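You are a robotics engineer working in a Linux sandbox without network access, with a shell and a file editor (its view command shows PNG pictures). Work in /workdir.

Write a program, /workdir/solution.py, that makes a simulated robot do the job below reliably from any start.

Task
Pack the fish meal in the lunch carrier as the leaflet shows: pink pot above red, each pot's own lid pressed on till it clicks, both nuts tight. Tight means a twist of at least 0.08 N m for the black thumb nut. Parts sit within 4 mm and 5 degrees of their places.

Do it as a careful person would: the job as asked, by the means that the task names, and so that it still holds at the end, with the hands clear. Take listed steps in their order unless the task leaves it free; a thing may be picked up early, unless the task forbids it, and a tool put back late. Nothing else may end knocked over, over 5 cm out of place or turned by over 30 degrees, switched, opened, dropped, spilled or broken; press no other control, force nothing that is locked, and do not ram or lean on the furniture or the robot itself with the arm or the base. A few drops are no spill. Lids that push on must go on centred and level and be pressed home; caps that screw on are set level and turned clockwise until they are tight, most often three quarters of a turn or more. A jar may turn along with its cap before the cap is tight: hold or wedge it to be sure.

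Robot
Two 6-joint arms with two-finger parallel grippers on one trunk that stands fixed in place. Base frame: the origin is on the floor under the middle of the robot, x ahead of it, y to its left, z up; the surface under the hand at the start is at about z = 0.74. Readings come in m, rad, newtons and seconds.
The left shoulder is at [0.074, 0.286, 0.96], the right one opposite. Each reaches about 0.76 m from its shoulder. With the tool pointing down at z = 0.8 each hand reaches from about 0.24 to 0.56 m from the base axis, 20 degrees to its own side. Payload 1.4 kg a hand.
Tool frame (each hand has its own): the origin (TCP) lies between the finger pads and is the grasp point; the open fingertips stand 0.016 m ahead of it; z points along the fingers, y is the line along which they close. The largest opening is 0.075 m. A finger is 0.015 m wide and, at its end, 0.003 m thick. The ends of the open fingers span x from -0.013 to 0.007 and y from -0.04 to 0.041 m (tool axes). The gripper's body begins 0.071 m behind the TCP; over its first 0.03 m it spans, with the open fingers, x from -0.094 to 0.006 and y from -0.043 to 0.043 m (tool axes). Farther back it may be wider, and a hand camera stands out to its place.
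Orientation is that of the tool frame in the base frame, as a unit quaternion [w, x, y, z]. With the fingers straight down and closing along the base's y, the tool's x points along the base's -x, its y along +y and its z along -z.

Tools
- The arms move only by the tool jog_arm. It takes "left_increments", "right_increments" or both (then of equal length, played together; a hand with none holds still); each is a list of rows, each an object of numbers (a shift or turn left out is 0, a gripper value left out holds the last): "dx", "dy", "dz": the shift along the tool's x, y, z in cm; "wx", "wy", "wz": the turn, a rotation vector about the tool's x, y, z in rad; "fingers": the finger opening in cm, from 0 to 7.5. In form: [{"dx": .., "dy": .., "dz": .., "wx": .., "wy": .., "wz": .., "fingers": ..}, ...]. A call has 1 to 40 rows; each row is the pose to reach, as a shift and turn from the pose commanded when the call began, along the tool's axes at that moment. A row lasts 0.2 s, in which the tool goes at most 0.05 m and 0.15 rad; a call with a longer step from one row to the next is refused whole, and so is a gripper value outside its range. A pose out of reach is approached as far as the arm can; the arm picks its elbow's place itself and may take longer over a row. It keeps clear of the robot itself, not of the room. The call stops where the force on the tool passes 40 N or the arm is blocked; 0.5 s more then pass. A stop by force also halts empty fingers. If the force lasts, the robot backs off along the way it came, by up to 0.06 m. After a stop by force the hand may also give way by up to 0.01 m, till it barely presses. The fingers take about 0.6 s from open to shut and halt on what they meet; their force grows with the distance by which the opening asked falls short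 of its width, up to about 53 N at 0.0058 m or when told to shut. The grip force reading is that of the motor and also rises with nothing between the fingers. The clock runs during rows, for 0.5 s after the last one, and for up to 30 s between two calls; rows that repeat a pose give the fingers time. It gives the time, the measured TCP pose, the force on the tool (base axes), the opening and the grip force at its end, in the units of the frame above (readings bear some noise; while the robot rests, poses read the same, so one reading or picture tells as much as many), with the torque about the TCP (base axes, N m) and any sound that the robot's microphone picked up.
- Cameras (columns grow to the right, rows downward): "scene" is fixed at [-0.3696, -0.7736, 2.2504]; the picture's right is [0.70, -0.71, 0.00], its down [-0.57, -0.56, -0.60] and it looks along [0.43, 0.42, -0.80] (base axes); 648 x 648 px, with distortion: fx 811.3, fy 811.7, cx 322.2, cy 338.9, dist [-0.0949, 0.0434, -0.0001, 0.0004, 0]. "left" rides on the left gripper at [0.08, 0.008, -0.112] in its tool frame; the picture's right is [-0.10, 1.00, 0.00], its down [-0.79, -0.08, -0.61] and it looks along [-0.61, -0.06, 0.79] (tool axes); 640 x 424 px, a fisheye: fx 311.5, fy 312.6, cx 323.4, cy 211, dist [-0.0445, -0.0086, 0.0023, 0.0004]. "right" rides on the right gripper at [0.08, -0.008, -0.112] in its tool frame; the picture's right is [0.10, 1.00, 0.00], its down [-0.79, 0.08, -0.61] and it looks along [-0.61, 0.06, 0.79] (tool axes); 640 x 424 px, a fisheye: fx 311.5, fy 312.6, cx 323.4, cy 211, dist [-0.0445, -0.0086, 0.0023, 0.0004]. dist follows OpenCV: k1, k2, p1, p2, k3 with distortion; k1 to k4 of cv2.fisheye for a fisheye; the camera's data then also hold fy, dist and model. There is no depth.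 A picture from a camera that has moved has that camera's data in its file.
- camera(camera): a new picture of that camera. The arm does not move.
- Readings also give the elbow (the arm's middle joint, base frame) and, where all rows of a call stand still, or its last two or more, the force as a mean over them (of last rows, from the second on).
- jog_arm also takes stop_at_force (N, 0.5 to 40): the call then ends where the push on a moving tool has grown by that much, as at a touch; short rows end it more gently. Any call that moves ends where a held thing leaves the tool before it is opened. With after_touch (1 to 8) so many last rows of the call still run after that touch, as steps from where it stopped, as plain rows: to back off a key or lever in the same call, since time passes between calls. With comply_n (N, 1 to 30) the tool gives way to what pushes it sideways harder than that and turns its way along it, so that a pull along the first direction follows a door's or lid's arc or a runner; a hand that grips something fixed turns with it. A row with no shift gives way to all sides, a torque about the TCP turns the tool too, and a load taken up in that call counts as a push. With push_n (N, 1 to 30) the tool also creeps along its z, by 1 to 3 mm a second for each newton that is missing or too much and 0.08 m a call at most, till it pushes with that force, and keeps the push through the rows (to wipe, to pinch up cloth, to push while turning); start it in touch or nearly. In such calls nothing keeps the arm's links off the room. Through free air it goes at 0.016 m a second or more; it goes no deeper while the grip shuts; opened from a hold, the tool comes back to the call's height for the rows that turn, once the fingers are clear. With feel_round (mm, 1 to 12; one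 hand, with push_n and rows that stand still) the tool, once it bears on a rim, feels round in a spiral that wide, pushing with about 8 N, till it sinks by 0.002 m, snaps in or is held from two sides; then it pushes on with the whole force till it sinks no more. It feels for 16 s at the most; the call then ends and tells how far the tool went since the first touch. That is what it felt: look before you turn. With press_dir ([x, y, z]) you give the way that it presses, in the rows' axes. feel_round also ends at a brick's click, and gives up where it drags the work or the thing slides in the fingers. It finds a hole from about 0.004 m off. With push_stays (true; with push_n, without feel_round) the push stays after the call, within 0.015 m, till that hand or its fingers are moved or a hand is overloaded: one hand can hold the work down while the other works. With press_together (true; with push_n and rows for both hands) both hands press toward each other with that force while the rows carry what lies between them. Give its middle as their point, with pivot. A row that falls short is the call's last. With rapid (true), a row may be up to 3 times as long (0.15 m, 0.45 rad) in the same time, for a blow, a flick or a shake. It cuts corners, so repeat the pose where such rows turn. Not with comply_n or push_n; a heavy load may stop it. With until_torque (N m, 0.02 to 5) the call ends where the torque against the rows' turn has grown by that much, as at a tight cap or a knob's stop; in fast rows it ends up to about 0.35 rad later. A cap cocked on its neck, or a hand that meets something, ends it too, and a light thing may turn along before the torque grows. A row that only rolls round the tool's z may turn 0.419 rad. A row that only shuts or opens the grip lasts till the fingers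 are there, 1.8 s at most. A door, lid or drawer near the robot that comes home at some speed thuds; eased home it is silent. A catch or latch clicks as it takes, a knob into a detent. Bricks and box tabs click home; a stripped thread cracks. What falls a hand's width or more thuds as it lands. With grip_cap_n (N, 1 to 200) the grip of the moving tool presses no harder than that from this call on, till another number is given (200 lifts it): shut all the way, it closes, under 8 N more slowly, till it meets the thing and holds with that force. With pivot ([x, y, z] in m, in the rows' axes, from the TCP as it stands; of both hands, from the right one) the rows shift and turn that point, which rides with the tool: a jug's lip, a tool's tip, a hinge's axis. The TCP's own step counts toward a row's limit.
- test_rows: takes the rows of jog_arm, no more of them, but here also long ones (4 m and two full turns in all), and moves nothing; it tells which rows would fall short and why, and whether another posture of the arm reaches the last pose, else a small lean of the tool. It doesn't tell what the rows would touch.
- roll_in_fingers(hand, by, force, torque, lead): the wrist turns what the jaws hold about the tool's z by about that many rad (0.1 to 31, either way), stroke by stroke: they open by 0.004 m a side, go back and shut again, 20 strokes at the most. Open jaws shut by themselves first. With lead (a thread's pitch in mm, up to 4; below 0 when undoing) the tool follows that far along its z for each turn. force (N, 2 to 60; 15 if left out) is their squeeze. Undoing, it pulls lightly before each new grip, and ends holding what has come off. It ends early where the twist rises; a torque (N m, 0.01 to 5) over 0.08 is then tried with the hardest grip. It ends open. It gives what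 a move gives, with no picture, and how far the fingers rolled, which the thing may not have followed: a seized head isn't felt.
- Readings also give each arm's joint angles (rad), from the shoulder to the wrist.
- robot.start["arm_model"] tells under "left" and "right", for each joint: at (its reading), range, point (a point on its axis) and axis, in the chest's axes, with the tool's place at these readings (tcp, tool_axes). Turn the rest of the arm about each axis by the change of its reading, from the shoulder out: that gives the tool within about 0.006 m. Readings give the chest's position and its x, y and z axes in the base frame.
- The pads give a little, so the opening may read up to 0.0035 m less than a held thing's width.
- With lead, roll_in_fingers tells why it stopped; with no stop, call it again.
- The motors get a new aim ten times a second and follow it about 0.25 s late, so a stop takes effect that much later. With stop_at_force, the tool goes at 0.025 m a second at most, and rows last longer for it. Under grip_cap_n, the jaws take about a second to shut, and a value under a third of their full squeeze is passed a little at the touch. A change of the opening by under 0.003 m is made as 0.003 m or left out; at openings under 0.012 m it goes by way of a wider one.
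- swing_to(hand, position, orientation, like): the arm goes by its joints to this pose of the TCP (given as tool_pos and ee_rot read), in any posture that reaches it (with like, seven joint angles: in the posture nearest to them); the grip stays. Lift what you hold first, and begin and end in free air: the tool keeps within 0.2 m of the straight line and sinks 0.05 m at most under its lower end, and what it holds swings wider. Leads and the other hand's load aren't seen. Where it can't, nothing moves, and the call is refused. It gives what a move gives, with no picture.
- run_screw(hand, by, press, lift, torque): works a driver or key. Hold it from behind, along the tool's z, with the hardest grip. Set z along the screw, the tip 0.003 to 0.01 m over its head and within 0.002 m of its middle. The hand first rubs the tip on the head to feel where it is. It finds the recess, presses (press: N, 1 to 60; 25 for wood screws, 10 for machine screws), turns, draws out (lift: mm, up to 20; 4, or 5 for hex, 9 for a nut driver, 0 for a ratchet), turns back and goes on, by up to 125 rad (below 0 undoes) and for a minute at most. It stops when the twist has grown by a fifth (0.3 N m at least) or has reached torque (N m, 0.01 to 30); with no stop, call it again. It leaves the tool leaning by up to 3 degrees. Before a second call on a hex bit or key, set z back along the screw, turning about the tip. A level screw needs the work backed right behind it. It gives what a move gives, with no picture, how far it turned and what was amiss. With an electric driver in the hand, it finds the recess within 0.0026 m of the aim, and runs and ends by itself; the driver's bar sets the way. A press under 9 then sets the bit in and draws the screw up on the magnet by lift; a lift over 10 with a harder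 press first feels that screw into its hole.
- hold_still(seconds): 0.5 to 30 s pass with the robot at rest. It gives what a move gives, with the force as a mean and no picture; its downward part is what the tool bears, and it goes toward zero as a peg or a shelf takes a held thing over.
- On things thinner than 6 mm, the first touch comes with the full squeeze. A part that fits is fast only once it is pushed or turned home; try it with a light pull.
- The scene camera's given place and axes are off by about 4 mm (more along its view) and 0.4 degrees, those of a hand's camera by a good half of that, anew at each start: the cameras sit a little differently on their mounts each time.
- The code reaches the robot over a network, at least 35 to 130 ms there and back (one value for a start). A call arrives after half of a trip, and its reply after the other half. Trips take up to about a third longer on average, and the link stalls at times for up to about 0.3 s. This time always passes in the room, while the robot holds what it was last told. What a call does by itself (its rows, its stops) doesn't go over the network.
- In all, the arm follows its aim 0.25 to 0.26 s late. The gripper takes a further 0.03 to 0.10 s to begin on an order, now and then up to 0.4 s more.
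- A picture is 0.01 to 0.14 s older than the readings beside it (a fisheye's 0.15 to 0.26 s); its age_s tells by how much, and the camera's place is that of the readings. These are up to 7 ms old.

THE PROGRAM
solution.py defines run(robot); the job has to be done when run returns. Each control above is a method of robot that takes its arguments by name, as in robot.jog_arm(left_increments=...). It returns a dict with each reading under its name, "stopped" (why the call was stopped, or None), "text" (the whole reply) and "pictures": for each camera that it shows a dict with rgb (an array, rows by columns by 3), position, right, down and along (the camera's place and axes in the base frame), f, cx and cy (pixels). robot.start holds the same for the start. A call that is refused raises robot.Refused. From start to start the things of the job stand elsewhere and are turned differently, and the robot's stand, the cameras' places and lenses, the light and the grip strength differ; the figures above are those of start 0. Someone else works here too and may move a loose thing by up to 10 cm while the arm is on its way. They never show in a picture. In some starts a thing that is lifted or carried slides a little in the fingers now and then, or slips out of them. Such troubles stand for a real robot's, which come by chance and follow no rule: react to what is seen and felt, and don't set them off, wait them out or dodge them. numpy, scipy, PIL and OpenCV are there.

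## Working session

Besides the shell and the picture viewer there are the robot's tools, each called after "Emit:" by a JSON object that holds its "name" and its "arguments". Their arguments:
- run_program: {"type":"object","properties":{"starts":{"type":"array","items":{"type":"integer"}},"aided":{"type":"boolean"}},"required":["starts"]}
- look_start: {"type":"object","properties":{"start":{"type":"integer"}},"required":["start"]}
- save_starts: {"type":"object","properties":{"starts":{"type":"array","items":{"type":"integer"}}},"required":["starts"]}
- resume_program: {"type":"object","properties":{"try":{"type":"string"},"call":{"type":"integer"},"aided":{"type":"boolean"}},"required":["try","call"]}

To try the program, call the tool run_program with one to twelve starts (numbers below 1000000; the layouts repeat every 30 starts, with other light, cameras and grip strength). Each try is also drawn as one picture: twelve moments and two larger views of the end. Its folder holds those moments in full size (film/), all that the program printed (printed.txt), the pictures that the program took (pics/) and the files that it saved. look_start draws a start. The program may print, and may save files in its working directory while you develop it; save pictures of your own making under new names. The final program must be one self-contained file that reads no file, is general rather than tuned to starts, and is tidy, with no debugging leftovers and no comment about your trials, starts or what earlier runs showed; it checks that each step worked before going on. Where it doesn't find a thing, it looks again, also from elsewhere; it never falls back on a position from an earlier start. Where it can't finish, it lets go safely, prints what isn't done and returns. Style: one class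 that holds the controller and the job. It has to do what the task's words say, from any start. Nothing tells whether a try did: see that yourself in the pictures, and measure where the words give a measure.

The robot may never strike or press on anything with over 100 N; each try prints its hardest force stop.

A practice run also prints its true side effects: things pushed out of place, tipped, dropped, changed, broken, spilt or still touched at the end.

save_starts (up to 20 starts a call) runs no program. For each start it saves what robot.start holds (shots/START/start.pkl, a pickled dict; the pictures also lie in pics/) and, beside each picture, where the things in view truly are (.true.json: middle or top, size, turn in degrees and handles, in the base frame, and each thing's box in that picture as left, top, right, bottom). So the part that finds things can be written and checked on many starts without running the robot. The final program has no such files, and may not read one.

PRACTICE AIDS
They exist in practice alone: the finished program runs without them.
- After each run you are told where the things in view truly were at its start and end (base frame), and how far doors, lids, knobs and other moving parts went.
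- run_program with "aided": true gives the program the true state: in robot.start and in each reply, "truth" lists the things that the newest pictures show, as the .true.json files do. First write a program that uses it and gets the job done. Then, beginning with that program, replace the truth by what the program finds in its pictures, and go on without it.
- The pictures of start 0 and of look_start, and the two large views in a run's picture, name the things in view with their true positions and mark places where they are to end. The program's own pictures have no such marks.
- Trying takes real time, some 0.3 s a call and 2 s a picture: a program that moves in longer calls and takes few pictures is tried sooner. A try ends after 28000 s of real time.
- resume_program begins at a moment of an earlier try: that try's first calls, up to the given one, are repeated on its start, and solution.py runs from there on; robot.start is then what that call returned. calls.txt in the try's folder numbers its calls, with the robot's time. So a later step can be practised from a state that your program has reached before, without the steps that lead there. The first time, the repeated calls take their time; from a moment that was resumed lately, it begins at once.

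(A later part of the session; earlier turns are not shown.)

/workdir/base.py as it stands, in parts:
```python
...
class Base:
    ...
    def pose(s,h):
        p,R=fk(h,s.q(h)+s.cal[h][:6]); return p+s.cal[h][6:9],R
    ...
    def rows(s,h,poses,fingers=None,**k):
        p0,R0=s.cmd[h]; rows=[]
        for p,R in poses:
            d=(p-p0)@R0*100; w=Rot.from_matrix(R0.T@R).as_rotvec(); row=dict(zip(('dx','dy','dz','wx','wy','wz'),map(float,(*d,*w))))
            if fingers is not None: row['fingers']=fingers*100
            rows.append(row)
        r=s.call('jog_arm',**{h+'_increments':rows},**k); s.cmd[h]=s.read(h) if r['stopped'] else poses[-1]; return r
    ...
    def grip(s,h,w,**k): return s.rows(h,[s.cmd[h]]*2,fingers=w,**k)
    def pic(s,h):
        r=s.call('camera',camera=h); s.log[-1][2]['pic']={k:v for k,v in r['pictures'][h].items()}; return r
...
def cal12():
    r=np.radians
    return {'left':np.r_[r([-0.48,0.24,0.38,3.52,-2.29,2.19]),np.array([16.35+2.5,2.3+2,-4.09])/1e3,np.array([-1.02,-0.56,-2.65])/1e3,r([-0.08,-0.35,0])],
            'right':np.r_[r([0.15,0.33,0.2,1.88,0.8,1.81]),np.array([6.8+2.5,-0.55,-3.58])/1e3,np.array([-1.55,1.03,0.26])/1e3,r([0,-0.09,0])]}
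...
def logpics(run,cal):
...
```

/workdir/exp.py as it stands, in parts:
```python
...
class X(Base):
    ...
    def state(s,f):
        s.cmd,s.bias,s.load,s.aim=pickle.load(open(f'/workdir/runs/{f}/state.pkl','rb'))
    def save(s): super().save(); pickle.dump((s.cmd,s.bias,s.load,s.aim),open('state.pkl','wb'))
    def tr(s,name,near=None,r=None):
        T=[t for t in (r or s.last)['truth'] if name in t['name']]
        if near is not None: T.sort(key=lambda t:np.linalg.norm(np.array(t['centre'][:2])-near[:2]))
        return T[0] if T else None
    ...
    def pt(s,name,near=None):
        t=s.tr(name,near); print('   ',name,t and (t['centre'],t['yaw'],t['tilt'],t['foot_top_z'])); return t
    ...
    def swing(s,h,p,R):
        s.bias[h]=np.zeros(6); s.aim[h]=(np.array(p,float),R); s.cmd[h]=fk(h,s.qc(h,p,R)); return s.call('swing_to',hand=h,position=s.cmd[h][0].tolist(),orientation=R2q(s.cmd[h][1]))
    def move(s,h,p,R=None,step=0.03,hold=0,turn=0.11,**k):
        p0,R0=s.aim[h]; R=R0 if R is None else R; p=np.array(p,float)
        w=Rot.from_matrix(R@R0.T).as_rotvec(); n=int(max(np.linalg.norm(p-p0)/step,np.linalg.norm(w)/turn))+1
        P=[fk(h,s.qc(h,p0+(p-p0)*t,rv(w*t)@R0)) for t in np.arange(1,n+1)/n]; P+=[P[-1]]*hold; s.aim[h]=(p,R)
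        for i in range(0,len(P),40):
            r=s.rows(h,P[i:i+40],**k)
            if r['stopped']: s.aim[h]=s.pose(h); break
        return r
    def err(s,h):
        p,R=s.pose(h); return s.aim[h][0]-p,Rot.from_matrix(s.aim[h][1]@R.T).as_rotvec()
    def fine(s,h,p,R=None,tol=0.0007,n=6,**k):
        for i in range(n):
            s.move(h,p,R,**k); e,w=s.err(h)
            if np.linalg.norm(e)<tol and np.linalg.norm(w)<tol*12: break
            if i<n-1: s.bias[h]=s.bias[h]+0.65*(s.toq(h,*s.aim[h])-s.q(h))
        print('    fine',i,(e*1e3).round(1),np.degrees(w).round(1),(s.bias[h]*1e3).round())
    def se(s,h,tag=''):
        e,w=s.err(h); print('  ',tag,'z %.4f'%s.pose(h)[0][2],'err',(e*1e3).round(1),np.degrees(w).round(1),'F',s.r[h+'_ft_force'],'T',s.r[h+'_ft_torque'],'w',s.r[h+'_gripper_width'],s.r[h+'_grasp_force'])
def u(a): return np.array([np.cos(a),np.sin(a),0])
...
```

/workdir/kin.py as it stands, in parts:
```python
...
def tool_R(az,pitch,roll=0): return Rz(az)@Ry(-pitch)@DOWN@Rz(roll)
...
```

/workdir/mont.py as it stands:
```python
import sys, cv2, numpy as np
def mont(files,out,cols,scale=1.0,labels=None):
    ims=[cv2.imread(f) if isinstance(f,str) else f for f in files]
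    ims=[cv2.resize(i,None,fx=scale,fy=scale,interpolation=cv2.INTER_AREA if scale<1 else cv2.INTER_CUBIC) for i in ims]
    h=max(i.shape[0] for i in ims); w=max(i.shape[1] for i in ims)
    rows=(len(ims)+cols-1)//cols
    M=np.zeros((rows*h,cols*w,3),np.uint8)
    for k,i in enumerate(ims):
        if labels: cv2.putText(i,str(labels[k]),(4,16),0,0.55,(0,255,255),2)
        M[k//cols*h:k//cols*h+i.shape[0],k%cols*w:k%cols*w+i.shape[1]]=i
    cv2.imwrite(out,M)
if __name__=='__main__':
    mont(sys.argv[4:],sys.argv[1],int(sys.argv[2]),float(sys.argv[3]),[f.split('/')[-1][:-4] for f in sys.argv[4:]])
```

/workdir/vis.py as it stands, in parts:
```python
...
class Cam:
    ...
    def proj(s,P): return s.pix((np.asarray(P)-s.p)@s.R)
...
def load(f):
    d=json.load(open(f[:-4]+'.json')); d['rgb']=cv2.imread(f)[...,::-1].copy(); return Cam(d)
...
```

```bash
cd /workdir && cat > exp2.py <<'EOF'
from exp import *
class Y(X):
    def T(s,name,near=None):
        t=s.tr(name,near)
        if t: s.__dict__.setdefault('mem',{})[name]=t
        return t or s.mem[name]
    def frame(s):
        f=s.T('frame'); return np.array([*f['centre'][:2],0]),d((f['yaw']+90)%180-90)
    def call(s,name,**k):
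        r=super().call(name,**k)
        for t in r.get('truth',[]): s.__dict__.setdefault('mem',{})[t['name']]=t
        if 'frame' in ' '.join(s.__dict__.get('mem',{})): s.mem['frame']=s.mem['carrier frame']
        return r
def tier2(b,name,at,level,weight=1.8):
    h='left'
    for k in range(3):
        hd=d(-19); R=tool_R(hd,d(20)); g=np.array([*at,0.79])+0.0603*u(hd-np.pi/2)
        b.swing(h,g+0.05*Z,R); b.grip(h,0.018); b.pic(h); t=b.pt(name,g); at=t['centre'][:2]; hd=d((t['yaw']+90)%180-90+30); R=tool_R(hd,d(20)); g=np.array([*at,0.79])+0.0603*u(hd-np.pi/2)
        b.move(h,g+0.03*Z,R); b.fine(h,g,tol=0.001,step=0.02); b.pic(h); t=b.pt(name,g)
        if np.linalg.norm(np.array(t['centre'][:2])-at)<0.004: break
        at=t['centre'][:2]; b.move(h,g+0.05*Z)
    b.grip(h,0); b.pt(name,g)
    b.load[h]=(weight,np.array([0,0.06,0.02])); b.move(h,g+0.07*Z,step=0.015); b.se(h); b.pic(h); b.pt(name,g)
    b.move(h,[0.38,0.2,0.99]); b.pic(h); F,a=b.frame(); hd=a+d(30); R=tool_R(hd,d(20)); g=F+0.0603*u(hd-np.pi/2)
    b.move(h,g+0.99*Z,R); g[2]=0.944; b.fine(h,g); b.pic(h)
    for k in range(3):
        t=b.pt(name,F); p,R=b.pose(h); c=np.array(t['centre']); dy=d((np.degrees(a)-t['yaw']+90)%180-90)
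        if k and np.abs((F-c)[:2]).max()<0.0005 and abs(dy)<0.01: break
        g=np.r_[F[:2],0.919]+Rz(dy)@(p-c); b.fine(h,g,Rz(dy)@b.aim[h][1])
    b.pic(h)
    b.move(h,g-0.02*Z,step=0.005); b.se(h); b.pt(name,F)
    if b.err(h)[0][2]<-0.007: raise RuntimeError('blocked')
    zf=0.744+0.050+0.047*level
    b.move(h,[g[0],g[1],zf+0.008],step=0.01); b.se(h); b.pt(name,F); b.pt('frame')
    b.load[h]=(0,np.zeros(3)); b.move(h,[g[0],g[1],zf],step=0.004); b.se(h); b.pt(name,F); b.pic(h)
    b.grip(h,0.014); b.pt(name,F); b.move(h,[g[0],g[1],0.97]); b.pic(h); b.pt(name,F); b.pt('frame')
    b.swing(h,[0.3,0.25,0.97],tool_R(d(-30),d(10)))
def pick(b,h,name,at,dz,opening,cap,pitch=22,hd=None,weight=0.3):
    at=np.array([*at,0.]); hd=np.arctan2(at[1]-0.3*SG[h],at[0]-0.06) if hd is None else d(hd); R=tool_R(hd,d(pitch)); tip=R@[-0.003,0,0.016]
    b.swing(h,at+0.86*Z,R); b.grip(h,opening); b.pic(h)
    for k in range(3):
        t=b.pt(name,at); at=np.array([*t['centre'][:2],t['foot_top_z'][1]-dz]); g=at-tip
        b.move(h,g+(dz+0.012)*Z); b.fine(h,g,tol=0.001,step=0.015); b.pic(h); t=b.pt(name,at)
        if np.linalg.norm(np.array(t['centre'][:2])-at[:2])<0.004: break
        b.move(h,g+0.06*Z)
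    b.rows(h,[b.cmd[h]]*2,fingers=0,grip_cap_n=cap); b.se(h); b.pt(name,at)
    b.load[h]=(weight,np.zeros(3)); b.move(h,g+0.06*Z,step=0.02); b.se(h); b.pic(h); return b.pt(name,at)
def over(b,h,name,c,R,zs):
    t=b.pt(name,c); p,R0=b.pose(h); off=(np.array(t['centre'])-p)@R0; print('    in hand',off*1e3)
    b.move(h,[*p[:2],zs] if np.hypot(p[0]-0.06,p[1]-0.3*SG[h])<0.48 else [0.42,-0.25,zs]); g=c-R@off; b.move(h,[g[0],g[1],zs],R); b.pic(h); return g
def servo(b,h,name,c):
    for k in range(3):
        t=b.pt(name,c); e=c-np.array(t['centre'])
        if k and np.abs(e[:2]).max()<0.0008: break
        g=b.pose(h)[0]+e; b.fine(h,g)
    return g
def pot(b,col,at,level,side):
    h='right'; name=col+' dip pot'; pick(b,h,name,at,0.010,0.062,12)
    F,a=b.frame(); hd=a+np.pi/2; R=tool_R(hd,d(22)); z=0.748+0.047*level; c=F+side*0.0285*u(hd)+(z+0.075)*Z
    over(b,h,name,c,R,z+0.13); F,a=b.frame(); c=F+side*0.0285*u(hd)+(z+0.075)*Z; servo(b,h,name,c); b.pic(h)
    c[2]=z+0.032; g=servo(b,h,name,c); b.pic(h)
    for dz in (0.006,0.012,0.018): b.move(h,g-dz*Z,step=0.005); b.se(h); b.pt(name)
    b.load[h]=(0,np.zeros(3)); b.grip(h,0.054); b.pt(name); b.move(h,g+0.06*Z,step=0.02); b.pic(h); b.pt(name); b.pt('frame'); b.move(h,[g[0],g[1],z+0.13]); b.move(h,[0.3,-0.15,z+0.13])
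def lid(b,col,at,level):
    h='right'; name=col+' dip lid'; pick(b,h,name,at,0.0075,0.068,12,weight=0.1)
    F,a=b.frame(); hd=a+np.pi/2; R=tool_R(hd,d(22)); z=0.748+0.047*level; t=b.T(col+' dip pot'); top=t['foot_top_z'][1]; c=np.array([*t['centre'][:2],top+0.03])
    over(b,h,name,c,R,z+0.13); t=b.T(col+' dip pot'); c=np.array([*t['centre'][:2],top+0.03]); servo(b,h,name,c); b.pic(h)
    c[2]=top+0.009; g=servo(b,h,name,c); b.pic(h)
    for dz in (0.005,0.01,0.015): b.move(h,g-dz*Z,step=0.005); b.se(h); b.pt(name)
    g=g-0.008*Z
    for f in (4,8,12,16):
        b.load[h]=(-f,np.array([-0.003,0,0.016])); b.move(h,g,hold=1); b.se(h,f); b.pt(name)
    b.load[h]=(0,np.zeros(3)); b.move(h,g+0.002*Z,hold=1); b.grip(h,0.059); b.pt(name); b.move(h,g+0.05*Z,step=0.02); b.pic(h); b.pt(name); b.pt('frame')
    t=b.T(name); b.grip(h,0,grip_cap_n=200); g=np.array([*t['centre'][:2],t['foot_top_z'][1]])-R@[-0.003,0,0.019]; b.fine(h,g+0.004*Z); b.move(h,g)
    for f in (4,8,12,16,20,24,28):
        b.load[h]=(-f,np.array([-0.003,0,0.016])); r=b.move(h,g,hold=1); b.se(h,f); b.pt(name)
        if 'click' in r['text']: break
    for f in (f*2/3,f/3,0): b.load[h]=(-f,np.array([-0.003,0,0.016])); b.move(h,g)
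    b.move(h,g+0.05*Z); b.pic(h); b.pt(name); b.pt('frame'); b.move(h,[g[0],g[1],z+0.13]); b.move(h,[0.3,-0.15,z+0.13])
EOF
cat > solution.py <<'EOF'
import sys; sys.path.insert(0,'/workdir')
from exp2 import *
def run(robot):
  b=Y(robot,cal12())
  try:
    b.swing('right',[0.3,-0.28,1.0],tool_R(0.3,0.1))
    tier2(b,'cup tier',[0.462,0.263],1)
    pot(b,'yellow',[0.606,-0.275],1,1)
    pot(b,'red',[0.507,-0.303],1,-1)
    lid(b,'yellow',[0.367,-0.37],1)
  finally: b.save()
EOF
python3 - <<'EOF'
import pickle
L=pickle.load(open('/workdir/runs/009_start12/log.pkl','rb'))
for i,(n,k,r) in enumerate(L[40:56],41): print(i,n,r.get('t'),r.get('left_tool_pos'),r.get('left_gripper_width'))
EOF
sed -n 108,135p runs/009_start12/calls.txt | tr '\n' ';'
```

```text
41 camera None None None
42 jog_arm 96.3 [0.331, -0.0674, 0.8992] 0.0027
43 jog_arm 98.6 [0.3321, -0.0689, 0.8558] 0.0027
44 jog_arm 99.9 [0.3309, -0.0722, 0.8522] 0.0027
45 jog_arm 102.9 [0.3328, -0.0721, 0.8116] 0.0027
46 jog_arm 103.6 [0.3312, -0.0734, 0.812] 0.0027
47 jog_arm 104.8 [0.3313, -0.0718, 0.8122] 0.0137
48 jog_arm 106.5 [0.3297, -0.0678, 0.9746] 0.0137
49 camera None None None
50 swing_to 107.8 [0.444, 0.2034, 0.8905] 0.0137
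51 jog_arm 109.1 [0.4421, 0.2031, 0.8891] 0.0176
52 camera None None None
53 jog_arm 110.7 [0.4429, 0.2024, 0.8023] 0.0176
54 jog_arm 111.5 [0.4425, 0.2025, 0.8013] 0.0176
55 jog_arm 112.2 [0.4423, 0.2023, 0.8009] 0.0176
56 jog_arm 113.4 [0.4423, 0.2024, 0.8001] 0.0
108 89.6 s hold_still;109 89.6 s camera;110 90.8 s swing_to;111 91.6 s jog_arm;112 92.3 s jog_arm;113 93.1 s jog_arm;114 93.8 s jog_arm;115 93.9 s camera;116 94.0 s camera;117 96.3 s jog_arm;118 98.6 s jog_arm;119 99.9 s jog_arm;120 102.9 s jog_arm;121 103.6 s jog_arm;122 104.8 s jog_arm;123 106.5 s jog_arm;124 106.5 s camera;125 107.8 s swing_to;126 109.1 s jog_arm;127 109.2 s camera;128 110.7 s jog_arm;129 111.5 s jog_arm;130 112.2 s jog_arm;131 113.4 s jog_arm;132 114.9 s jog_arm;133 115.0 s camera;134 116.7 s jog_arm;135 119.5 s jog_arm;
```

Emit:
{"name": "resume_program", "arguments": {"try": "009_start12", "call": 123, "aided": true}}

```text
start 12: the program crashed; ended at 238 s after 153 calls; force stops 0; side effects: dip lid yellow is still touched; picture: runs/010_start12/film.png
truly, at the start (base frame, m): carrier frame middle [0.463, -0.008, 0.833], turned 177.0 degrees; rice tier middle [0.472, 0.404, 0.769], turned -49.0 degrees; cup tier middle [0.462, 0.263, 0.769], turned -49.0 degrees; cup tier middle [0.313, 0.416, 0.769], turned -49.0 degrees; red dip pot middle [0.507, -0.303, 0.76], turned -90.0 degrees; yellow dip pot middle [0.606, -0.275, 0.756], turned -162.0 degrees; pink dip pot middle [0.462, -0.37, 0.76], turned -90.0 degrees; green dip pot middle [0.462, -0.237, 0.76], turned -90.0 degrees; round carrier cover middle [0.303, 0.274, 0.754], turned -94.0 degrees; carrier handle middle [0.277, -0.23, 0.765], turned -90.0 degrees; red dip lid middle [0.367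, -0.237, 0.749], turned -90.0 degrees; yellow dip lid middle [0.367, -0.37, 0.749], turned -90.0 degrees; pink dip lid middle [0.412, -0.17, 0.749], turned -90.0 degrees; green dip lid middle [0.412, -0.303, 0.749], turned -90.0 degrees; black thumb nut middle [0.196, -0.247, 0.747], turned -157.0 degrees; black thumb nut middle [0.257, -0.37, 0.751], turned -90.0 degrees
truly, at the end (base frame, m): carrier frame middle [0.365, -0.008, 0.833], turned 136.0 degrees; rice tier middle [0.365, -0.008, 0.773], turned -44.0 degrees; cup tier middle [0.364, -0.009, 0.819], turned -44.0 degrees; cup tier middle [0.313, 0.416, 0.769], turned -49.0 degrees; red dip pot middle [0.344, -0.03, 0.814], turned -43.0 degrees; yellow dip pot middle [0.383, 0.011, 0.814], turned -115.0 degrees; pink dip pot middle [0.462, -0.37, 0.76], turned -90.0 degrees; green dip pot middle [0.462, -0.237, 0.76], turned -90.0 degrees; round carrier cover middle [0.303, 0.274, 0.754], turned -94.0 degrees; carrier handle middle [0.277, -0.23, 0.765], turned -90.0 degrees; red dip lid middle [0.367, -0.237, 0.749], turned -90.0 degrees; yellow dip lid middle [0.383, 0.011, 0.828], turned -31.0 degrees; pink dip lid middle [0.412, -0.17, 0.749], turned -90.0 degrees; green dip lid middle [0.412, -0.303, 0.749], turned -90.0 degrees; black thumb nut middle [0.196, -0.247, 0.747], turned -157.0 degrees; black thumb nut middle [0.257, -0.37, 0.751], turned -90.0 degrees
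] T [0.03, 0.04, -0.02] w 0.0524 9.7
    yellow dip lid ([0.389, 0.017, 0.842], -32.0, 17, [0.828, 0.856])
    z 0.8487 err [ -2.2  -1.9 -15.1] [-0.8  0.9  0.1] F [-1.6, -0.8, 13.8] T [0.07, 0.02, -0.02] w 0.0525 10.9
    yellow dip lid ([0.389, 0.017, 0.842], -32.0, 17, [0.828, 0.856])
   4 z 0.8475 err [-0.6 -2.8 -7. ] [-0.7  0.8 -0.2] F [-3.8, -3.0, 16.0] T [0.13, -0.08, 0.07] w 0.0525 10.7
    yellow dip lid ([0.389, 0.017, 0.842], -32.0, 16, [0.828, 0.856])
 * 150 jog_arm None ['heard: snap']
   8 z 0.8233 err [ 5.7  5.6 17.3] [ 1.5 -1.6 -0.2] F [0.9, 1.7, 8.5] T [-0.01, 0.08, -0.03] w 0.0526 12.1
    yellow dip lid ([0.383, 0.011, 0.828], -32.0, 0, [0.823, 0.833])
   12 z 0.8221 err [ 6.4  6.5 18.4] [ 1.6 -1.8 -0.2] F [0.6, 0.8, 13.6] T [0.1, -0.06, 0.0] w 0.0526 11.6
    yellow dip lid ([0.383, 0.011, 0.828], -32.0, 0, [0.823, 0.833])
   16 z 0.8159 err [ 9.1  7.  24.6] [ 2.  -2.3 -0.3] F [2.1, 2.9, 15.5] T [0.11, -0.05, -0.06] w 0.0526 11.2
    yellow dip lid ([0.384, 0.011, 0.828], -31.0, 0, [0.823, 0.833])
real 340.01836824417114
Traceback (most recent call last):
  File "solution.py", line 10, in run
    lid(b,'yellow',[0.367,-0.37],1)
    ~~~^^^^^^^^^^^^^^^^^^^^^^^^^^^^
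  File "/workdir/exp2.py", line 73, in lid
    b.load[h]=(0,np.zeros(3)); b.move(h,g+0.002*Z,hold=1); b.grip(h,0.059); b.pt(name); b.move(h,g+0.05*Z,step=0.02); b.pic(h); b.pt(name); b.pt('frame')
                               ~~~~~~^^^^^^^^^^^^^^^^^^^^
  File "/workdir/exp.py", line 27, in move
    r=s.rows(h,P[i:i+40],**k)
  File "/workdir/base.py", line 32, in rows
    r=s.call('jog_arm',**{h+'_increments':rows},**k); s.cmd[h]=s.read(h) if r['stopped'] else poses[-1]; return r
  File "/workdir/exp2.py", line 10, in call
    r=super().call(name,**k)
  File "/workdir/exp.py", line 14, in call
    s.last=super().call(name,**k); return s.last
           ~~~~~~~~~~~~^^^^^^^^^^
  File "/workdir/base.py", line 19, in call
    r=getattr(s.robot,name)(**k); s.log.append((name,k,{a:b for a,b in r.items() if a!='pictures'}))
Refused: row 1 steps farther than a row can; nothing moved
```

```bash
cd /workdir && cut -c1-170 runs/010_start12/printed.txt | head -130 | sed -e 's/ dip / /' 
```

```text
    cup tier ([0.452, 0.291, 0.769], -48.0, 0, [0.744, 0.794])
    fine 2 [-0.7  0.2 -0.2] [-0.2  0.1  0.2] [-1.  5. -5.  2. -4.  2.]
    cup tier ([0.452, 0.291, 0.769], -48.0, 0, [0.744, 0.794])
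    cup tier ([0.456, 0.288, 0.769], -52.0, 0, [0.744, 0.794])
    z 0.8565 err [ 0.7 -0.5  3.5] [-0.3 -0.6 -0.1] F [-2.5, 0.5, -3.5] T [-0.08, -0.03, 0.01] w 0.0024 56.0
    cup tier ([0.452, 0.289, 0.833], -52.0, 1, [0.806, 0.86])
    fine 5 [ 0.1 -0.8 -1. ] [-0.   0.2 -0. ] [ 3. -6.  4.  1.  7.  4.]
    cup tier ([0.366, -0.006, 0.923], -52.0, 1, [0.896, 0.949])
    fine 2 [ 0.  -0.  -0.2] [-0.1  0.2 -0.2] [ 3.  6. -5.  8.  3.  7.]
    cup tier ([0.364, -0.006, 0.919], -48.0, 1, [0.893, 0.945])
    z 0.9226 err [ 0.2 -0.3 -1.5] [-0.4 -0.1 -0.1] F [1.2, -0.3, -1.9] T [-0.1, 0.03, 0.02] w 0.0024 56.6
    cup tier ([0.363, -0.006, 0.9], -48.0, 1, [0.874, 0.926])
    z 0.8516 err [-0.2  0.1 -2.6] [-0.2  0.1 -0.2] F [0.9, 0.5, -0.5] T [-0.1, 0.03, 0.02] w 0.0024 55.6
    cup tier ([0.364, -0.007, 0.83], -48.0, 1, [0.804, 0.856])
    frame ([0.364, -0.006, 0.833], 132.0, 0, [0.74, 0.927])
    z 0.8441 err [-0.6  0.8 -3.1] [ 0.1  0.2 -0.4] F [-1.4, 0.9, 0.7] T [-0.14, -0.25, 0.04] w 0.0024 56.7
    cup tier ([0.364, -0.008, 0.822], -48.0, 1, [0.796, 0.849])
    cup tier ([0.364, -0.006, 0.819], -47.0, 0, [0.794, 0.844])
    cup tier ([0.364, -0.006, 0.819], -47.0, 0, [0.794, 0.844])
    frame ([0.364, -0.007, 0.833], 133.0, 0, [0.74, 0.927])
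    yellow pot ([0.606, -0.275, 0.756], -162.0, 0, [0.74, 0.772])
    fine 5 [ 0.2 -0.3  2.1] [-0.2 -0.1 -0.2] [-2.  2. -3.  4. -1. -2.]
    yellow pot ([0.606, -0.275, 0.756], -162.0, 0, [0.74, 0.772])
    z 0.7737 err [1.9 0.2 2. ] [ 0.  -0.5  0. ] F [0.6, -0.1, -0.5] T [0.02, 0.01, -0.01] w 0.0468 11.4
    yellow pot ([0.606, -0.274, 0.757], -162.0, 0, [0.741, 0.773])
    z 0.8298 err [2.8 1.8 5.9] [-0.1 -0.9 -0. ] F [2.4, -0.8, -0.3] T [0.02, -0.02, 0.01] w 0.0468 11.5
    yellow pot ([0.604, -0.274, 0.812], -162.0, 1, [0.796, 0.828])
    yellow pot ([0.604, -0.274, 0.812], -162.0, 1, [0.796, 0.828])
    in hand [-2.6492  2.7185 20.0777]
    yellow pot ([0.387, 0.008, 0.906], -122.0, 1, [0.889, 0.922])
    fine 3 [-0.1 -0.   0. ] [-0.  -0.   0.1] [  3.   1.   8. -11.  -1.  -1.]
    yellow pot ([0.388, 0.013, 0.869], -122.0, 1, [0.853, 0.885])
    yellow pot ([0.388, 0.013, 0.868], -122.0, 1, [0.852, 0.885])
    fine 0 [-0.4 -0.1 -0.1] [-0.   0.1 -0.1] [  3.   1.   8. -11.  -1.  -1.]
    yellow pot ([0.388, 0.014, 0.829], -122.0, 1, [0.813, 0.845])
    z 0.8405 err [ 0.6  0.3 -0.3] [ 0. -0. -0.] F [-1.6, -1.8, -0.5] T [0.0, -0.01, 0.02] w 0.0468 11.6
    yellow pot ([0.387, 0.014, 0.823], -122.0, 1, [0.806, 0.839])
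    z 0.8367 err [ 0.6 -1.1 -2.4] [-0.1  0.2 -0.1] F [0.0, -0.6, 0.8] T [0.0, 0.02, 0.0] w 0.0468 12.0
    yellow pot ([0.388, 0.015, 0.819], -122.0, 1, [0.803, 0.836])
    z 0.8318 err [ 0.5 -1.7 -3.5] [-0.   0.1 -0.1] F [-0.1, -0.2, 1.4] T [0.03, 0.04, -0.01] w 0.0469 12.1
    yellow pot ([0.388, 0.015, 0.814], -122.0, 1, [0.798, 0.83])
    yellow pot ([0.388, 0.015, 0.814], -122.0, 0, [0.798, 0.83])
    yellow pot ([0.388, 0.015, 0.814], -122.0, 0, [0.798, 0.83])
    frame ([0.367, -0.006, 0.833], 136.0, 0, [0.74, 0.927])
    red pot ([0.507, -0.303, 0.76], -90.0, 0, [0.744, 0.776])
    fine 1 [-0.1  0.5 -0.8] [-0.1  0.2  0.1] [ 2.  3.  4. -3.  4.  5.]
    red pot ([0.507, -0.303, 0.76], -90.0, 0, [0.744, 0.776])
    z 0.7788 err [0.8 0.4 0.9] [-0.  -0.2  0.4] F [0.2, 0.3, 0.0] T [0.0, -0.04, -0.01] w 0.0469 13.8
    red pot ([0.507, -0.304, 0.76], -90.0, 0, [0.744, 0.776])
    z 0.8325 err [3.2 0.5 7.2] [ 0.  -1.   0.4] F [-0.6, -0.2, -1.6] T [0.02, -0.05, -0.03] w 0.0469 14.5
    red pot ([0.504, -0.303, 0.813], -90.0, 1, [0.796, 0.829])
    red pot ([0.504, -0.303, 0.813], -90.0, 1, [0.796, 0.829])
    in hand [-1.3649  0.6053 21.4556]
    red pot ([0.345, -0.029, 0.902], -44.0, 1, [0.885, 0.918])
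    fine 4 [-0.1 -0.4  0.2] [ 0.1 -0.1 -0.1] [ 4. -2. -2. -4.  4. -1.]
    red pot ([0.348, -0.026, 0.869], -43.0, 1, [0.853, 0.886])
    red pot ([0.348, -0.026, 0.869], -43.0, 1, [0.853, 0.886])
    fine 4 [ 0.4 -0.   0.4] [ 0.1  0.1 -0.1] [-1.  5. -1. -3. -2. -1.]
    red pot ([0.347, -0.026, 0.827], -43.0, 1, [0.811, 0.843])
    z 0.8425 err [ 0.1 -0.7 -0.8] [ 0.1  0.1 -0.1] F [0.0, -0.6, -0.3] T [-0.04, 0.01, 0.02] w 0.0469 13.8
    red pot ([0.348, -0.026, 0.822], -43.0, 1, [0.806, 0.839])
    z 0.8375 err [ 0.4 -0.7 -1.8] [ 0.1  0.1 -0.1] F [0.0, 0.3, 0.9] T [-0.04, 0.05, 0.01] w 0.0469 13.8
    red pot ([0.348, -0.026, 0.817], -43.0, 1, [0.801, 0.834])
    z 0.8341 err [-0.2 -0.9 -4.4] [ 0.1  0.1 -0.1] F [-0.1, 0.6, 3.6] T [0.03, 0.1, 0.02] w 0.0469 13.8
    red pot ([0.348, -0.026, 0.814], -43.0, 1, [0.798, 0.831])
    red pot ([0.347, -0.026, 0.814], -43.0, 0, [0.798, 0.83])
    red pot ([0.347, -0.026, 0.814], -43.0, 0, [0.798, 0.83])
    frame ([0.367, -0.006, 0.833], 136.0, 0, [0.74, 0.927])
    yellow lid ([0.367, -0.369, 0.749], -90.0, 0, [0.744, 0.754])
    fine 2 [-0.4 -0.1 -0.9] [-0.   0.1 -0.1] [ 2.  5.  3. -4.  3.  3.]
    yellow lid ([0.367, -0.369, 0.749], -90.0, 0, [0.744, 0.754])
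    z 0.7602 err [ 0.4 -0.5 -0. ] [-0.1 -0.2  0. ] F [-1.1, -0.3, 2.2] T [-0.03, -0.03, -0.03] w 0.0524 14.9
    yellow lid ([0.367, -0.369, 0.749], -90.0, 0, [0.744, 0.754])
    z 0.8169 err [ 1.2 -0.3  3.3] [-0.2 -0.4  0.1] F [-0.1, 0.7, -2.3] T [0.0, -0.05, 0.01] w 0.0524 15.1
    yellow lid ([0.366, -0.368, 0.806], -90.0, 0, [0.8, 0.811])
    yellow lid ([0.366, -0.368, 0.806], -90.0, 0, [0.8, 0.811])
    in hand [-4.1451  0.6749 13.3757]
    yellow lid ([0.387, 0.012, 0.913], -32.0, 1, [0.908, 0.919])
    fine 5 [ 0.6 -0.6  1. ] [-0.2 -0.3 -0.3] [ 1.  1.  4. -5. -6. -3.]
    yellow lid ([0.386, 0.016, 0.859], -31.0, 1, [0.853, 0.864])
    fine 5 [-0.3 -0.  -0.5] [-0.1 -0.   0.2] [ 0. -6. -2.  2.  2.  2.]
    yellow lid ([0.387, 0.015, 0.86], -31.0, 1, [0.855, 0.866])
    yellow lid ([0.387, 0.015, 0.86], -31.0, 1, [0.855, 0.866])
    fine 5 [-0.8 -1.2 -1. ] [-0.2  0.3  0. ] [-1. 20.  8.  5.  4. -2.]
    yellow lid ([0.389, 0.017, 0.842], -32.0, 17, [0.828, 0.857])
    fine 5 [-1.6 -1.8 -2.1] [-0.4  0.6  0. ] [-3. 33. 16. 26.  4. -6.]
    yellow lid ([0.389, 0.017, 0.842], -32.0, 17, [0.828, 0.856])
    fine 5 [-2.2 -1.6 -2.6] [-0.6  0.5  0.1] [-2. 44. 33. 36.  3. -7.]
    z 0.8507 err [-2.3 -1.4 -7.2] [-0.6  0.5  0.1] F [-0.4, -1.3, 12.0] T [0.02, -0.01, 0.0] w 0.0524 14.7
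    yellow lid ([0.389, 0.017, 0.842], -32.0, 16, [0.828, 0.856])
    z 0.8491 err [ -2.1  -1.7 -10.6] [-0.7  0.8 -0.1] F [-1.1, -1.8, 11.6] T [0.03, 0.04, -0.02] w 0.0524 9.7
    yellow lid ([0.389, 0.017, 0.842], -32.0, 17, [0.828, 0.856])
    z 0.8487 err [ -2.2  -1.9 -15.1] [-0.8  0.9  0.1] F [-1.6, -0.8, 13.8] T [0.07, 0.02, -0.02] w 0.0525 10.9
    yellow lid ([0.389, 0.017, 0.842], -32.0, 17, [0.828, 0.856])
   4 z 0.8475 err [-0.6 -2.8 -7. ] [-0.7  0.8 -0.2] F [-3.8, -3.0, 16.0] T [0.13, -0.08, 0.07] w 0.0525 10.7
    yellow lid ([0.389, 0.017, 0.842], -32.0, 16, [0.828, 0.856])
 * 150 jog_arm None ['heard: snap']
   8 z 0.8233 err [ 5.7  5.6 17.3] [ 1.5 -1.6 -0.2] F [0.9, 1.7, 8.5] T [-0.01, 0.08, -0.03] w 0.0526 12.1
    yellow lid ([0.383, 0.011, 0.828], -32.0, 0, [0.823, 0.833])
   12 z 0.8221 err [ 6.4  6.5 18.4] [ 1.6 -1.8 -0.2] F [0.6, 0.8, 13.6] T [0.1, -0.06, 0.0] w 0.0526 11.6
    yellow lid ([0.383, 0.011, 0.828], -32.0, 0, [0.823, 0.833])
   16 z 0.8159 err [ 9.1  7.  24.6] [ 2.  -2.3 -0.3] F [2.1, 2.9, 15.5] T [0.11, -0.05, -0.06] w 0.0526 11.2
    yellow lid ([0.384, 0.011, 0.828], -31.0, 0, [0.823, 0.833])
real 340.01836824417114
Traceback (most recent call last):
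  File "solution.py", line 10, in run
    lid(b,'yellow',[0.367,-0.37],1)
    ~~~^^^^^^^^^^^^^^^^^^^^^^^^^^^^
  File "/workdir/exp2.py", line 73, in lid
    b.load[h]=(0,np.zeros(3)); b.move(h,g+0.002*Z,hold=1); b.grip(h,0.059); b.pt(name); b.move(h,g+0.05*Z,step=0.02); b.pic(h); b.pt(name); b.pt('frame')
                               ~~~~~~^^^^^^^^^^^^^^^^^^^^
  File "/workdir/exp.py", line 27, in move
    r=s.rows(h,P[i:i+40],**k)
  File "/workdir/base.py", line 32, in rows
    r=s.call('jog_arm',**{h+'_increments':rows},**k); s.cmd[h]=s.read(h) if r['stopped'] else poses[-1]; return r
  File "/workdir/exp2.py", line 10, in call
    r=super().call(name,**k)
  File "/workdir/exp.py", line 14, in call
    s.last=super().call(name,**k); return s.last
           ~~~~~~~~~~~~^^^^^^^^^^
  File "/workdir/base.py", line 19, in call
    r=getattr(s.robot,name)(**k); s.log.append((name,k,{a:b for a,b in r.items() if a!='pictures'}))
```

```bash
cd /workdir && ls runs/010_start12/pics/*.png | wc -l && python3 -c "
from mont import *
import glob
f=sorted(glob.glob('runs/010_start12/pics/*.png')); print([x.split('/')[-1][:3] for x in f])
f=f[-15:]
mont(f[:6]+f[-3:],'tmp/m.png',cols=3,scale=1.0,labels=[x.split('/')[-1] for x in f[:6]+f[-3:]])"
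```

```text
28
['148', '154', '157', '160', '169', '173', '178', '181', '186', '195', '198', '201', '207', '209', '216', '221', '225', '229', '232', '239', '245', '251', '257', '262', '266', '269', '283', '303']
```

View /workdir/tmp/m.png

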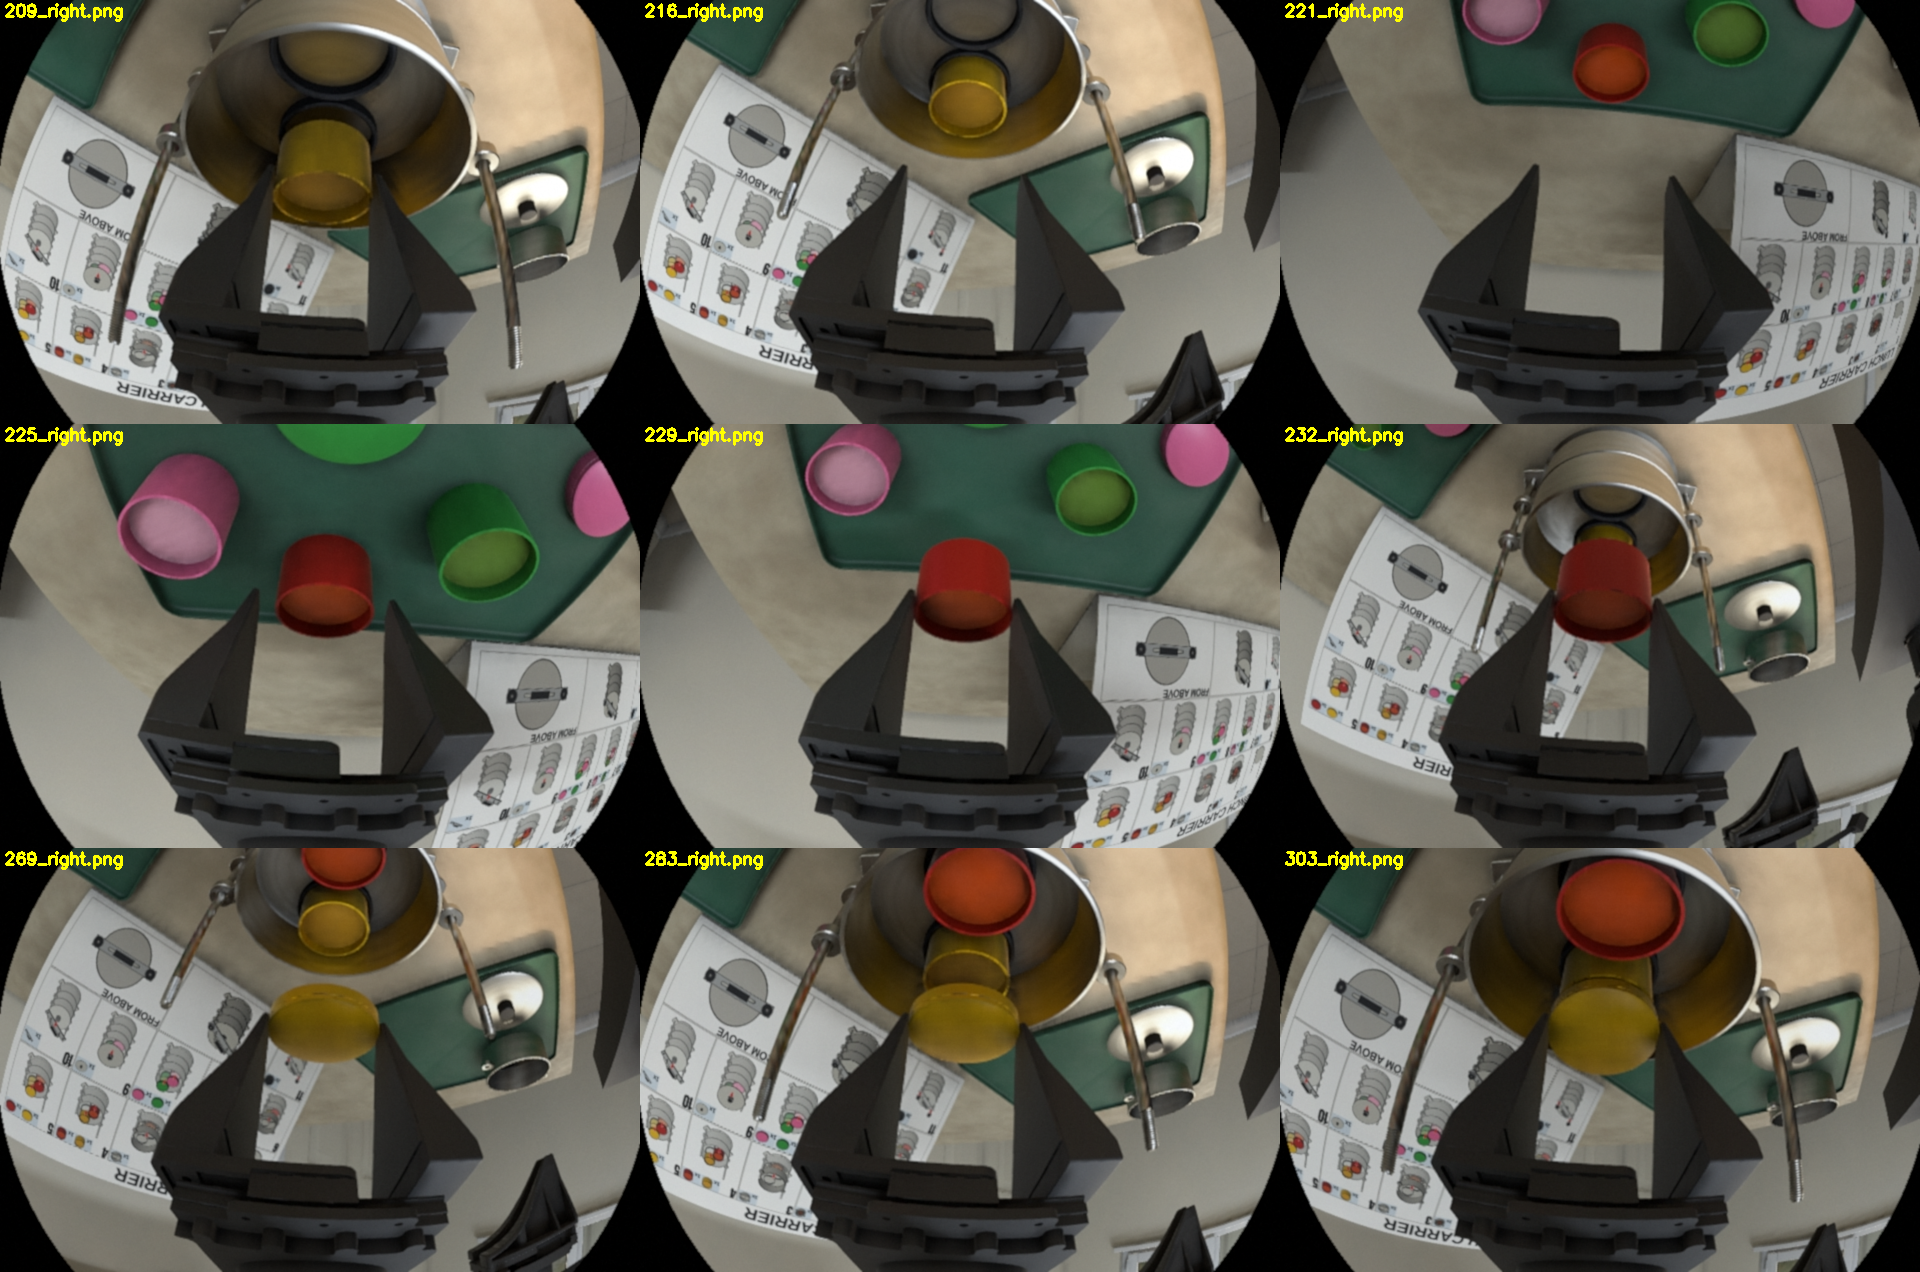

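```bash
cd /workdir
python3 - <<'EOF'
from base import *
from mont import mont
C=logpics('010_start12',cal12())+logpics('009_start12',cal12())
P=np.array([0.277,-0.23,0.765]); out=[]
for c in C:
    uv=c.proj(P); dist=np.linalg.norm(c.p-P)
    if 60<uv[0]<580 and 20<uv[1]<260 and dist<0.33:
        x,y=uv.astype(int); im=cv2.copyMakeBorder(c.rgb[...,::-1],100,100,100,100,0)[y:y+200,x:x+200]; out.append(cv2.resize(im[::-1,::-1],None,fx=3,fy=3,interpolation=cv2.INTER_CUBIC))
print(len(out))
mont(out[-6:],'tmp/m.png',3)
EOF
```

```text
2
```

View /workdir/tmp/m.png

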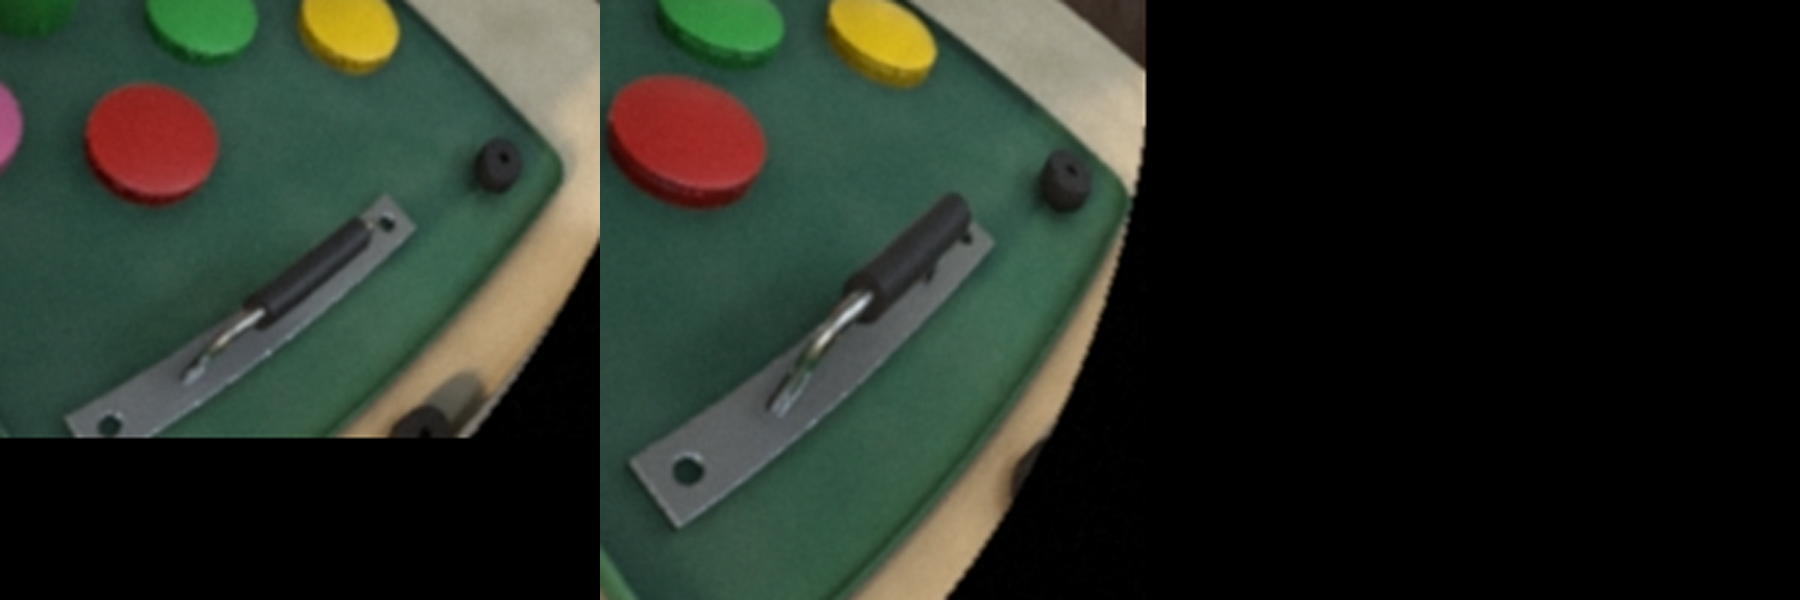

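```bash
cd /workdir && cat >> exp2.py <<'EOF'

def _move(s,h,p,R=None,step=0.03,hold=0,turn=0.11,**k):
    p0,R0=s.aim[h]; R=R0 if R is None else R; p=np.array(p,float)
    w=Rot.from_matrix(R@R0.T).as_rotvec(); off=ik(h,*s.cmd[h])-s.qc(h,p0,R0); pe,Re=fk(h,s.qc(h,p,R))
    n=int(max(np.linalg.norm(p-p0)/step,np.linalg.norm(w)/turn,np.linalg.norm(pe-s.cmd[h][0])/0.035,Rot.from_matrix(Re@s.cmd[h][1].T).magnitude()/0.12))+1
    P=[fk(h,s.qc(h,p0+(p-p0)*t,rv(w*t)@R0)+off*(1-t)) for t in np.arange(1,n+1)/n]; P+=[P[-1]]*hold; s.aim[h]=(p,R)
    for i in range(0,len(P),40):
        r=s.rows(h,P[i:i+40],**k)
        if r['stopped']: s.aim[h]=s.pose(h); break
    return r
Y.move=_move
TIP=np.array([-0.003,0,0.016])
def lid(b,col,at,level):
    h='right'; name=col+' dip lid'; pick(b,h,name,at,0.0075,0.068,12,weight=0.1)
    F,a=b.frame(); hd=a+np.pi/2; R=tool_R(hd,d(22)); z=0.748+0.046*level; t=b.T(col+' dip pot'); top=t['foot_top_z'][1]; c=np.array([*t['centre'][:2],top+0.03])
    over(b,h,name,c,R,z+0.13); t=b.T(col+' dip pot'); c=np.array([*t['centre'][:2],top+0.03]); inw=(F-c)*[1,1,0]; inw*=0.004/np.linalg.norm(inw); g=servo(b,h,name,c+inw); b.pic(h)
    b.move(h,g-0.018*Z,step=0.008); b.pt(name); g=g-inw-0.021*Z; b.move(h,g,step=0.003); b.pt(name); b.pic(h); b.pt(col+' dip pot')
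    for dz in (0.005,0.01): b.move(h,g-dz*Z,step=0.005); b.se(h); b.pt(name)
    g=g-0.01*Z
    for f in (3,6,9,12,16,20):
        b.load[h]=(-f,TIP); r=b.move(h,g,hold=1); b.se(h,f); b.pt(name)
        if 'snap' in r['text']: break
    b.load[h]=(0,np.zeros(3)); b.move(h,g,hold=1); b.grip(h,0.059); b.pt(name); b.move(h,g+0.05*Z,step=0.02); b.pic(h); b.pt(name); b.pt('frame')
    b.move(h,[g[0],g[1],z+0.13]); b.move(h,[0.3,-0.15,z+0.13])
def cover(b,at):
    h='left'; name='cover'; pick(b,h,name,at,0.011,0.04,25,pitch=20,weight=1)
    F,a=b.frame(); R=tool_R(a,d(20)); t=b.pt(name); p,R0=b.pose(h); off=(np.array(t['centre'])-p)@R0; print(off)
    b.move(h,[0.33,0.2,0.97]); b.pic(h); c=F+0.95*Z; b.move(h,c-R@off,R); b.pic(h); F,a=b.frame(); g=servo(b,h,name,F+0.915*Z); b.pic(h); b.pic('right')
    for dz in (0.008,0.016,0.024,0.03): b.move(h,g-dz*Z,step=0.005); b.se(h); b.pt(name)
    b.load[h]=(0,np.zeros(3)); b.move(h,g-0.02*Z); b.grip(h,0.04); b.move(h,g+0.04*Z); b.pic(h); b.pt(name); b.pt('frame'); b.swing(h,[0.27,0.13,0.98],tool_R(d(-48),d(10))); b.grip(h,0)
def handle(b,at):
    h='right'; name='handle'; HR=lambda hd: Rz(hd)@Rx(d(-18))@Ry(d(5))@DOWN
    R=HR(d(90)); g=np.array([*at,0.744+0.036]); b.swing(h,g+0.08*Z,R); b.grip(h,0.04); b.pic(h); t=b.pt(name); R=HR(d(t['yaw']%180)); g=np.array([*t['centre'][:2],t['foot_top_z'][0]+0.036])-R@[-0.003,0,0.006]
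    b.move(h,g+0.03*Z,R); b.fine(h,g); b.pic(h); b.pt(name); b.grip(h,0,grip_cap_n=200); b.se(h); b.pt(name); b.load[h]=(1,np.zeros(3)); b.move(h,g+0.07*Z); b.pic(h); b.pt(name); b.se(h)
    F,a=b.frame(); b.move(h,[0.3,-0.2,1.0]); b.move(h,F+0.99*Z,HR(a+np.pi)); b.pic(h); b.pic('left'); F,a=b.frame()
    for k in range(4):
        t=b.pt(name,F); p,R=b.pose(h); c=np.array(t['centre']); dy=d((np.degrees(a)-t['yaw']+90)%180-90)
        if k and np.abs((F-c)[:2]).max()<0.0005 and abs(dy)<0.01: break
        g=np.r_[F[:2],0.954]+Rz(dy)@(p-c); b.fine(h,g,Rz(dy)@b.aim[h][1])
    b.pic(h); b.pic('left')
    for dz in (0.005,0.01,0.016,0.022,0.03,0.04): b.move(h,g-dz*Z,step=0.005); b.se(h); b.pt(name)
    b.pic(h); b.pic('left'); b.load[h]=(0,np.zeros(3)); b.move(h,b.pose(h)[0]); b.grip(h,0.035); b.move(h,g+0.03*Z); b.pic(h); b.pic('left'); b.pt(name); b.pt('frame'); b.move(h,[0.3,-0.2,1.0])
EOF
cat > solution.py <<'EOF'
import sys; sys.path.insert(0,'/workdir')
from exp2 import *
def run(robot):
  b=Y(robot,cal12())
  try:
    b.state('010_start12'); h='right'; b.load[h]=(0,np.zeros(3)); b.aim[h]=b.pose(h); b.bias[h]=np.zeros(6); b.move(h,b.pose(h)[0]+0.008*Z); b.grip(h,0.059); b.move(h,[0.38,0.01,0.93]); b.pic(h); b.move(h,[0.3,-0.15,0.93])
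    lid(b,'red',[0.367,-0.237],1)
    b.swing('right',[0.3,-0.28,1.0],tool_R(0.3,0.1))
    tier2(b,'cup tier',[0.313,0.416],2)
    pot(b,'green',[0.462,-0.237],2,1)
    pot(b,'pink',[0.462,-0.37],2,-1)
    lid(b,'green',[0.412,-0.303],2)
    lid(b,'pink',[0.412,-0.17],2)
    b.swing('right',[0.27,-0.12,0.97],tool_R(d(45),d(12)))
    cover(b,[0.303,0.274])
    handle(b,[0.277,-0.23])
  finally: b.save()
EOF
sed -i 's/zf=0.744+0.050+0.047\*level/zf=0.794+0.046*level/; s/z=0.748+0.047\*level/z=0.748+0.046*level/' exp2.py; tail -3 runs/010_start12/calls.txt
```

```text
273 236.1 s jog_arm
274 237.1 s jog_arm
275 238.0 s jog_arm
```

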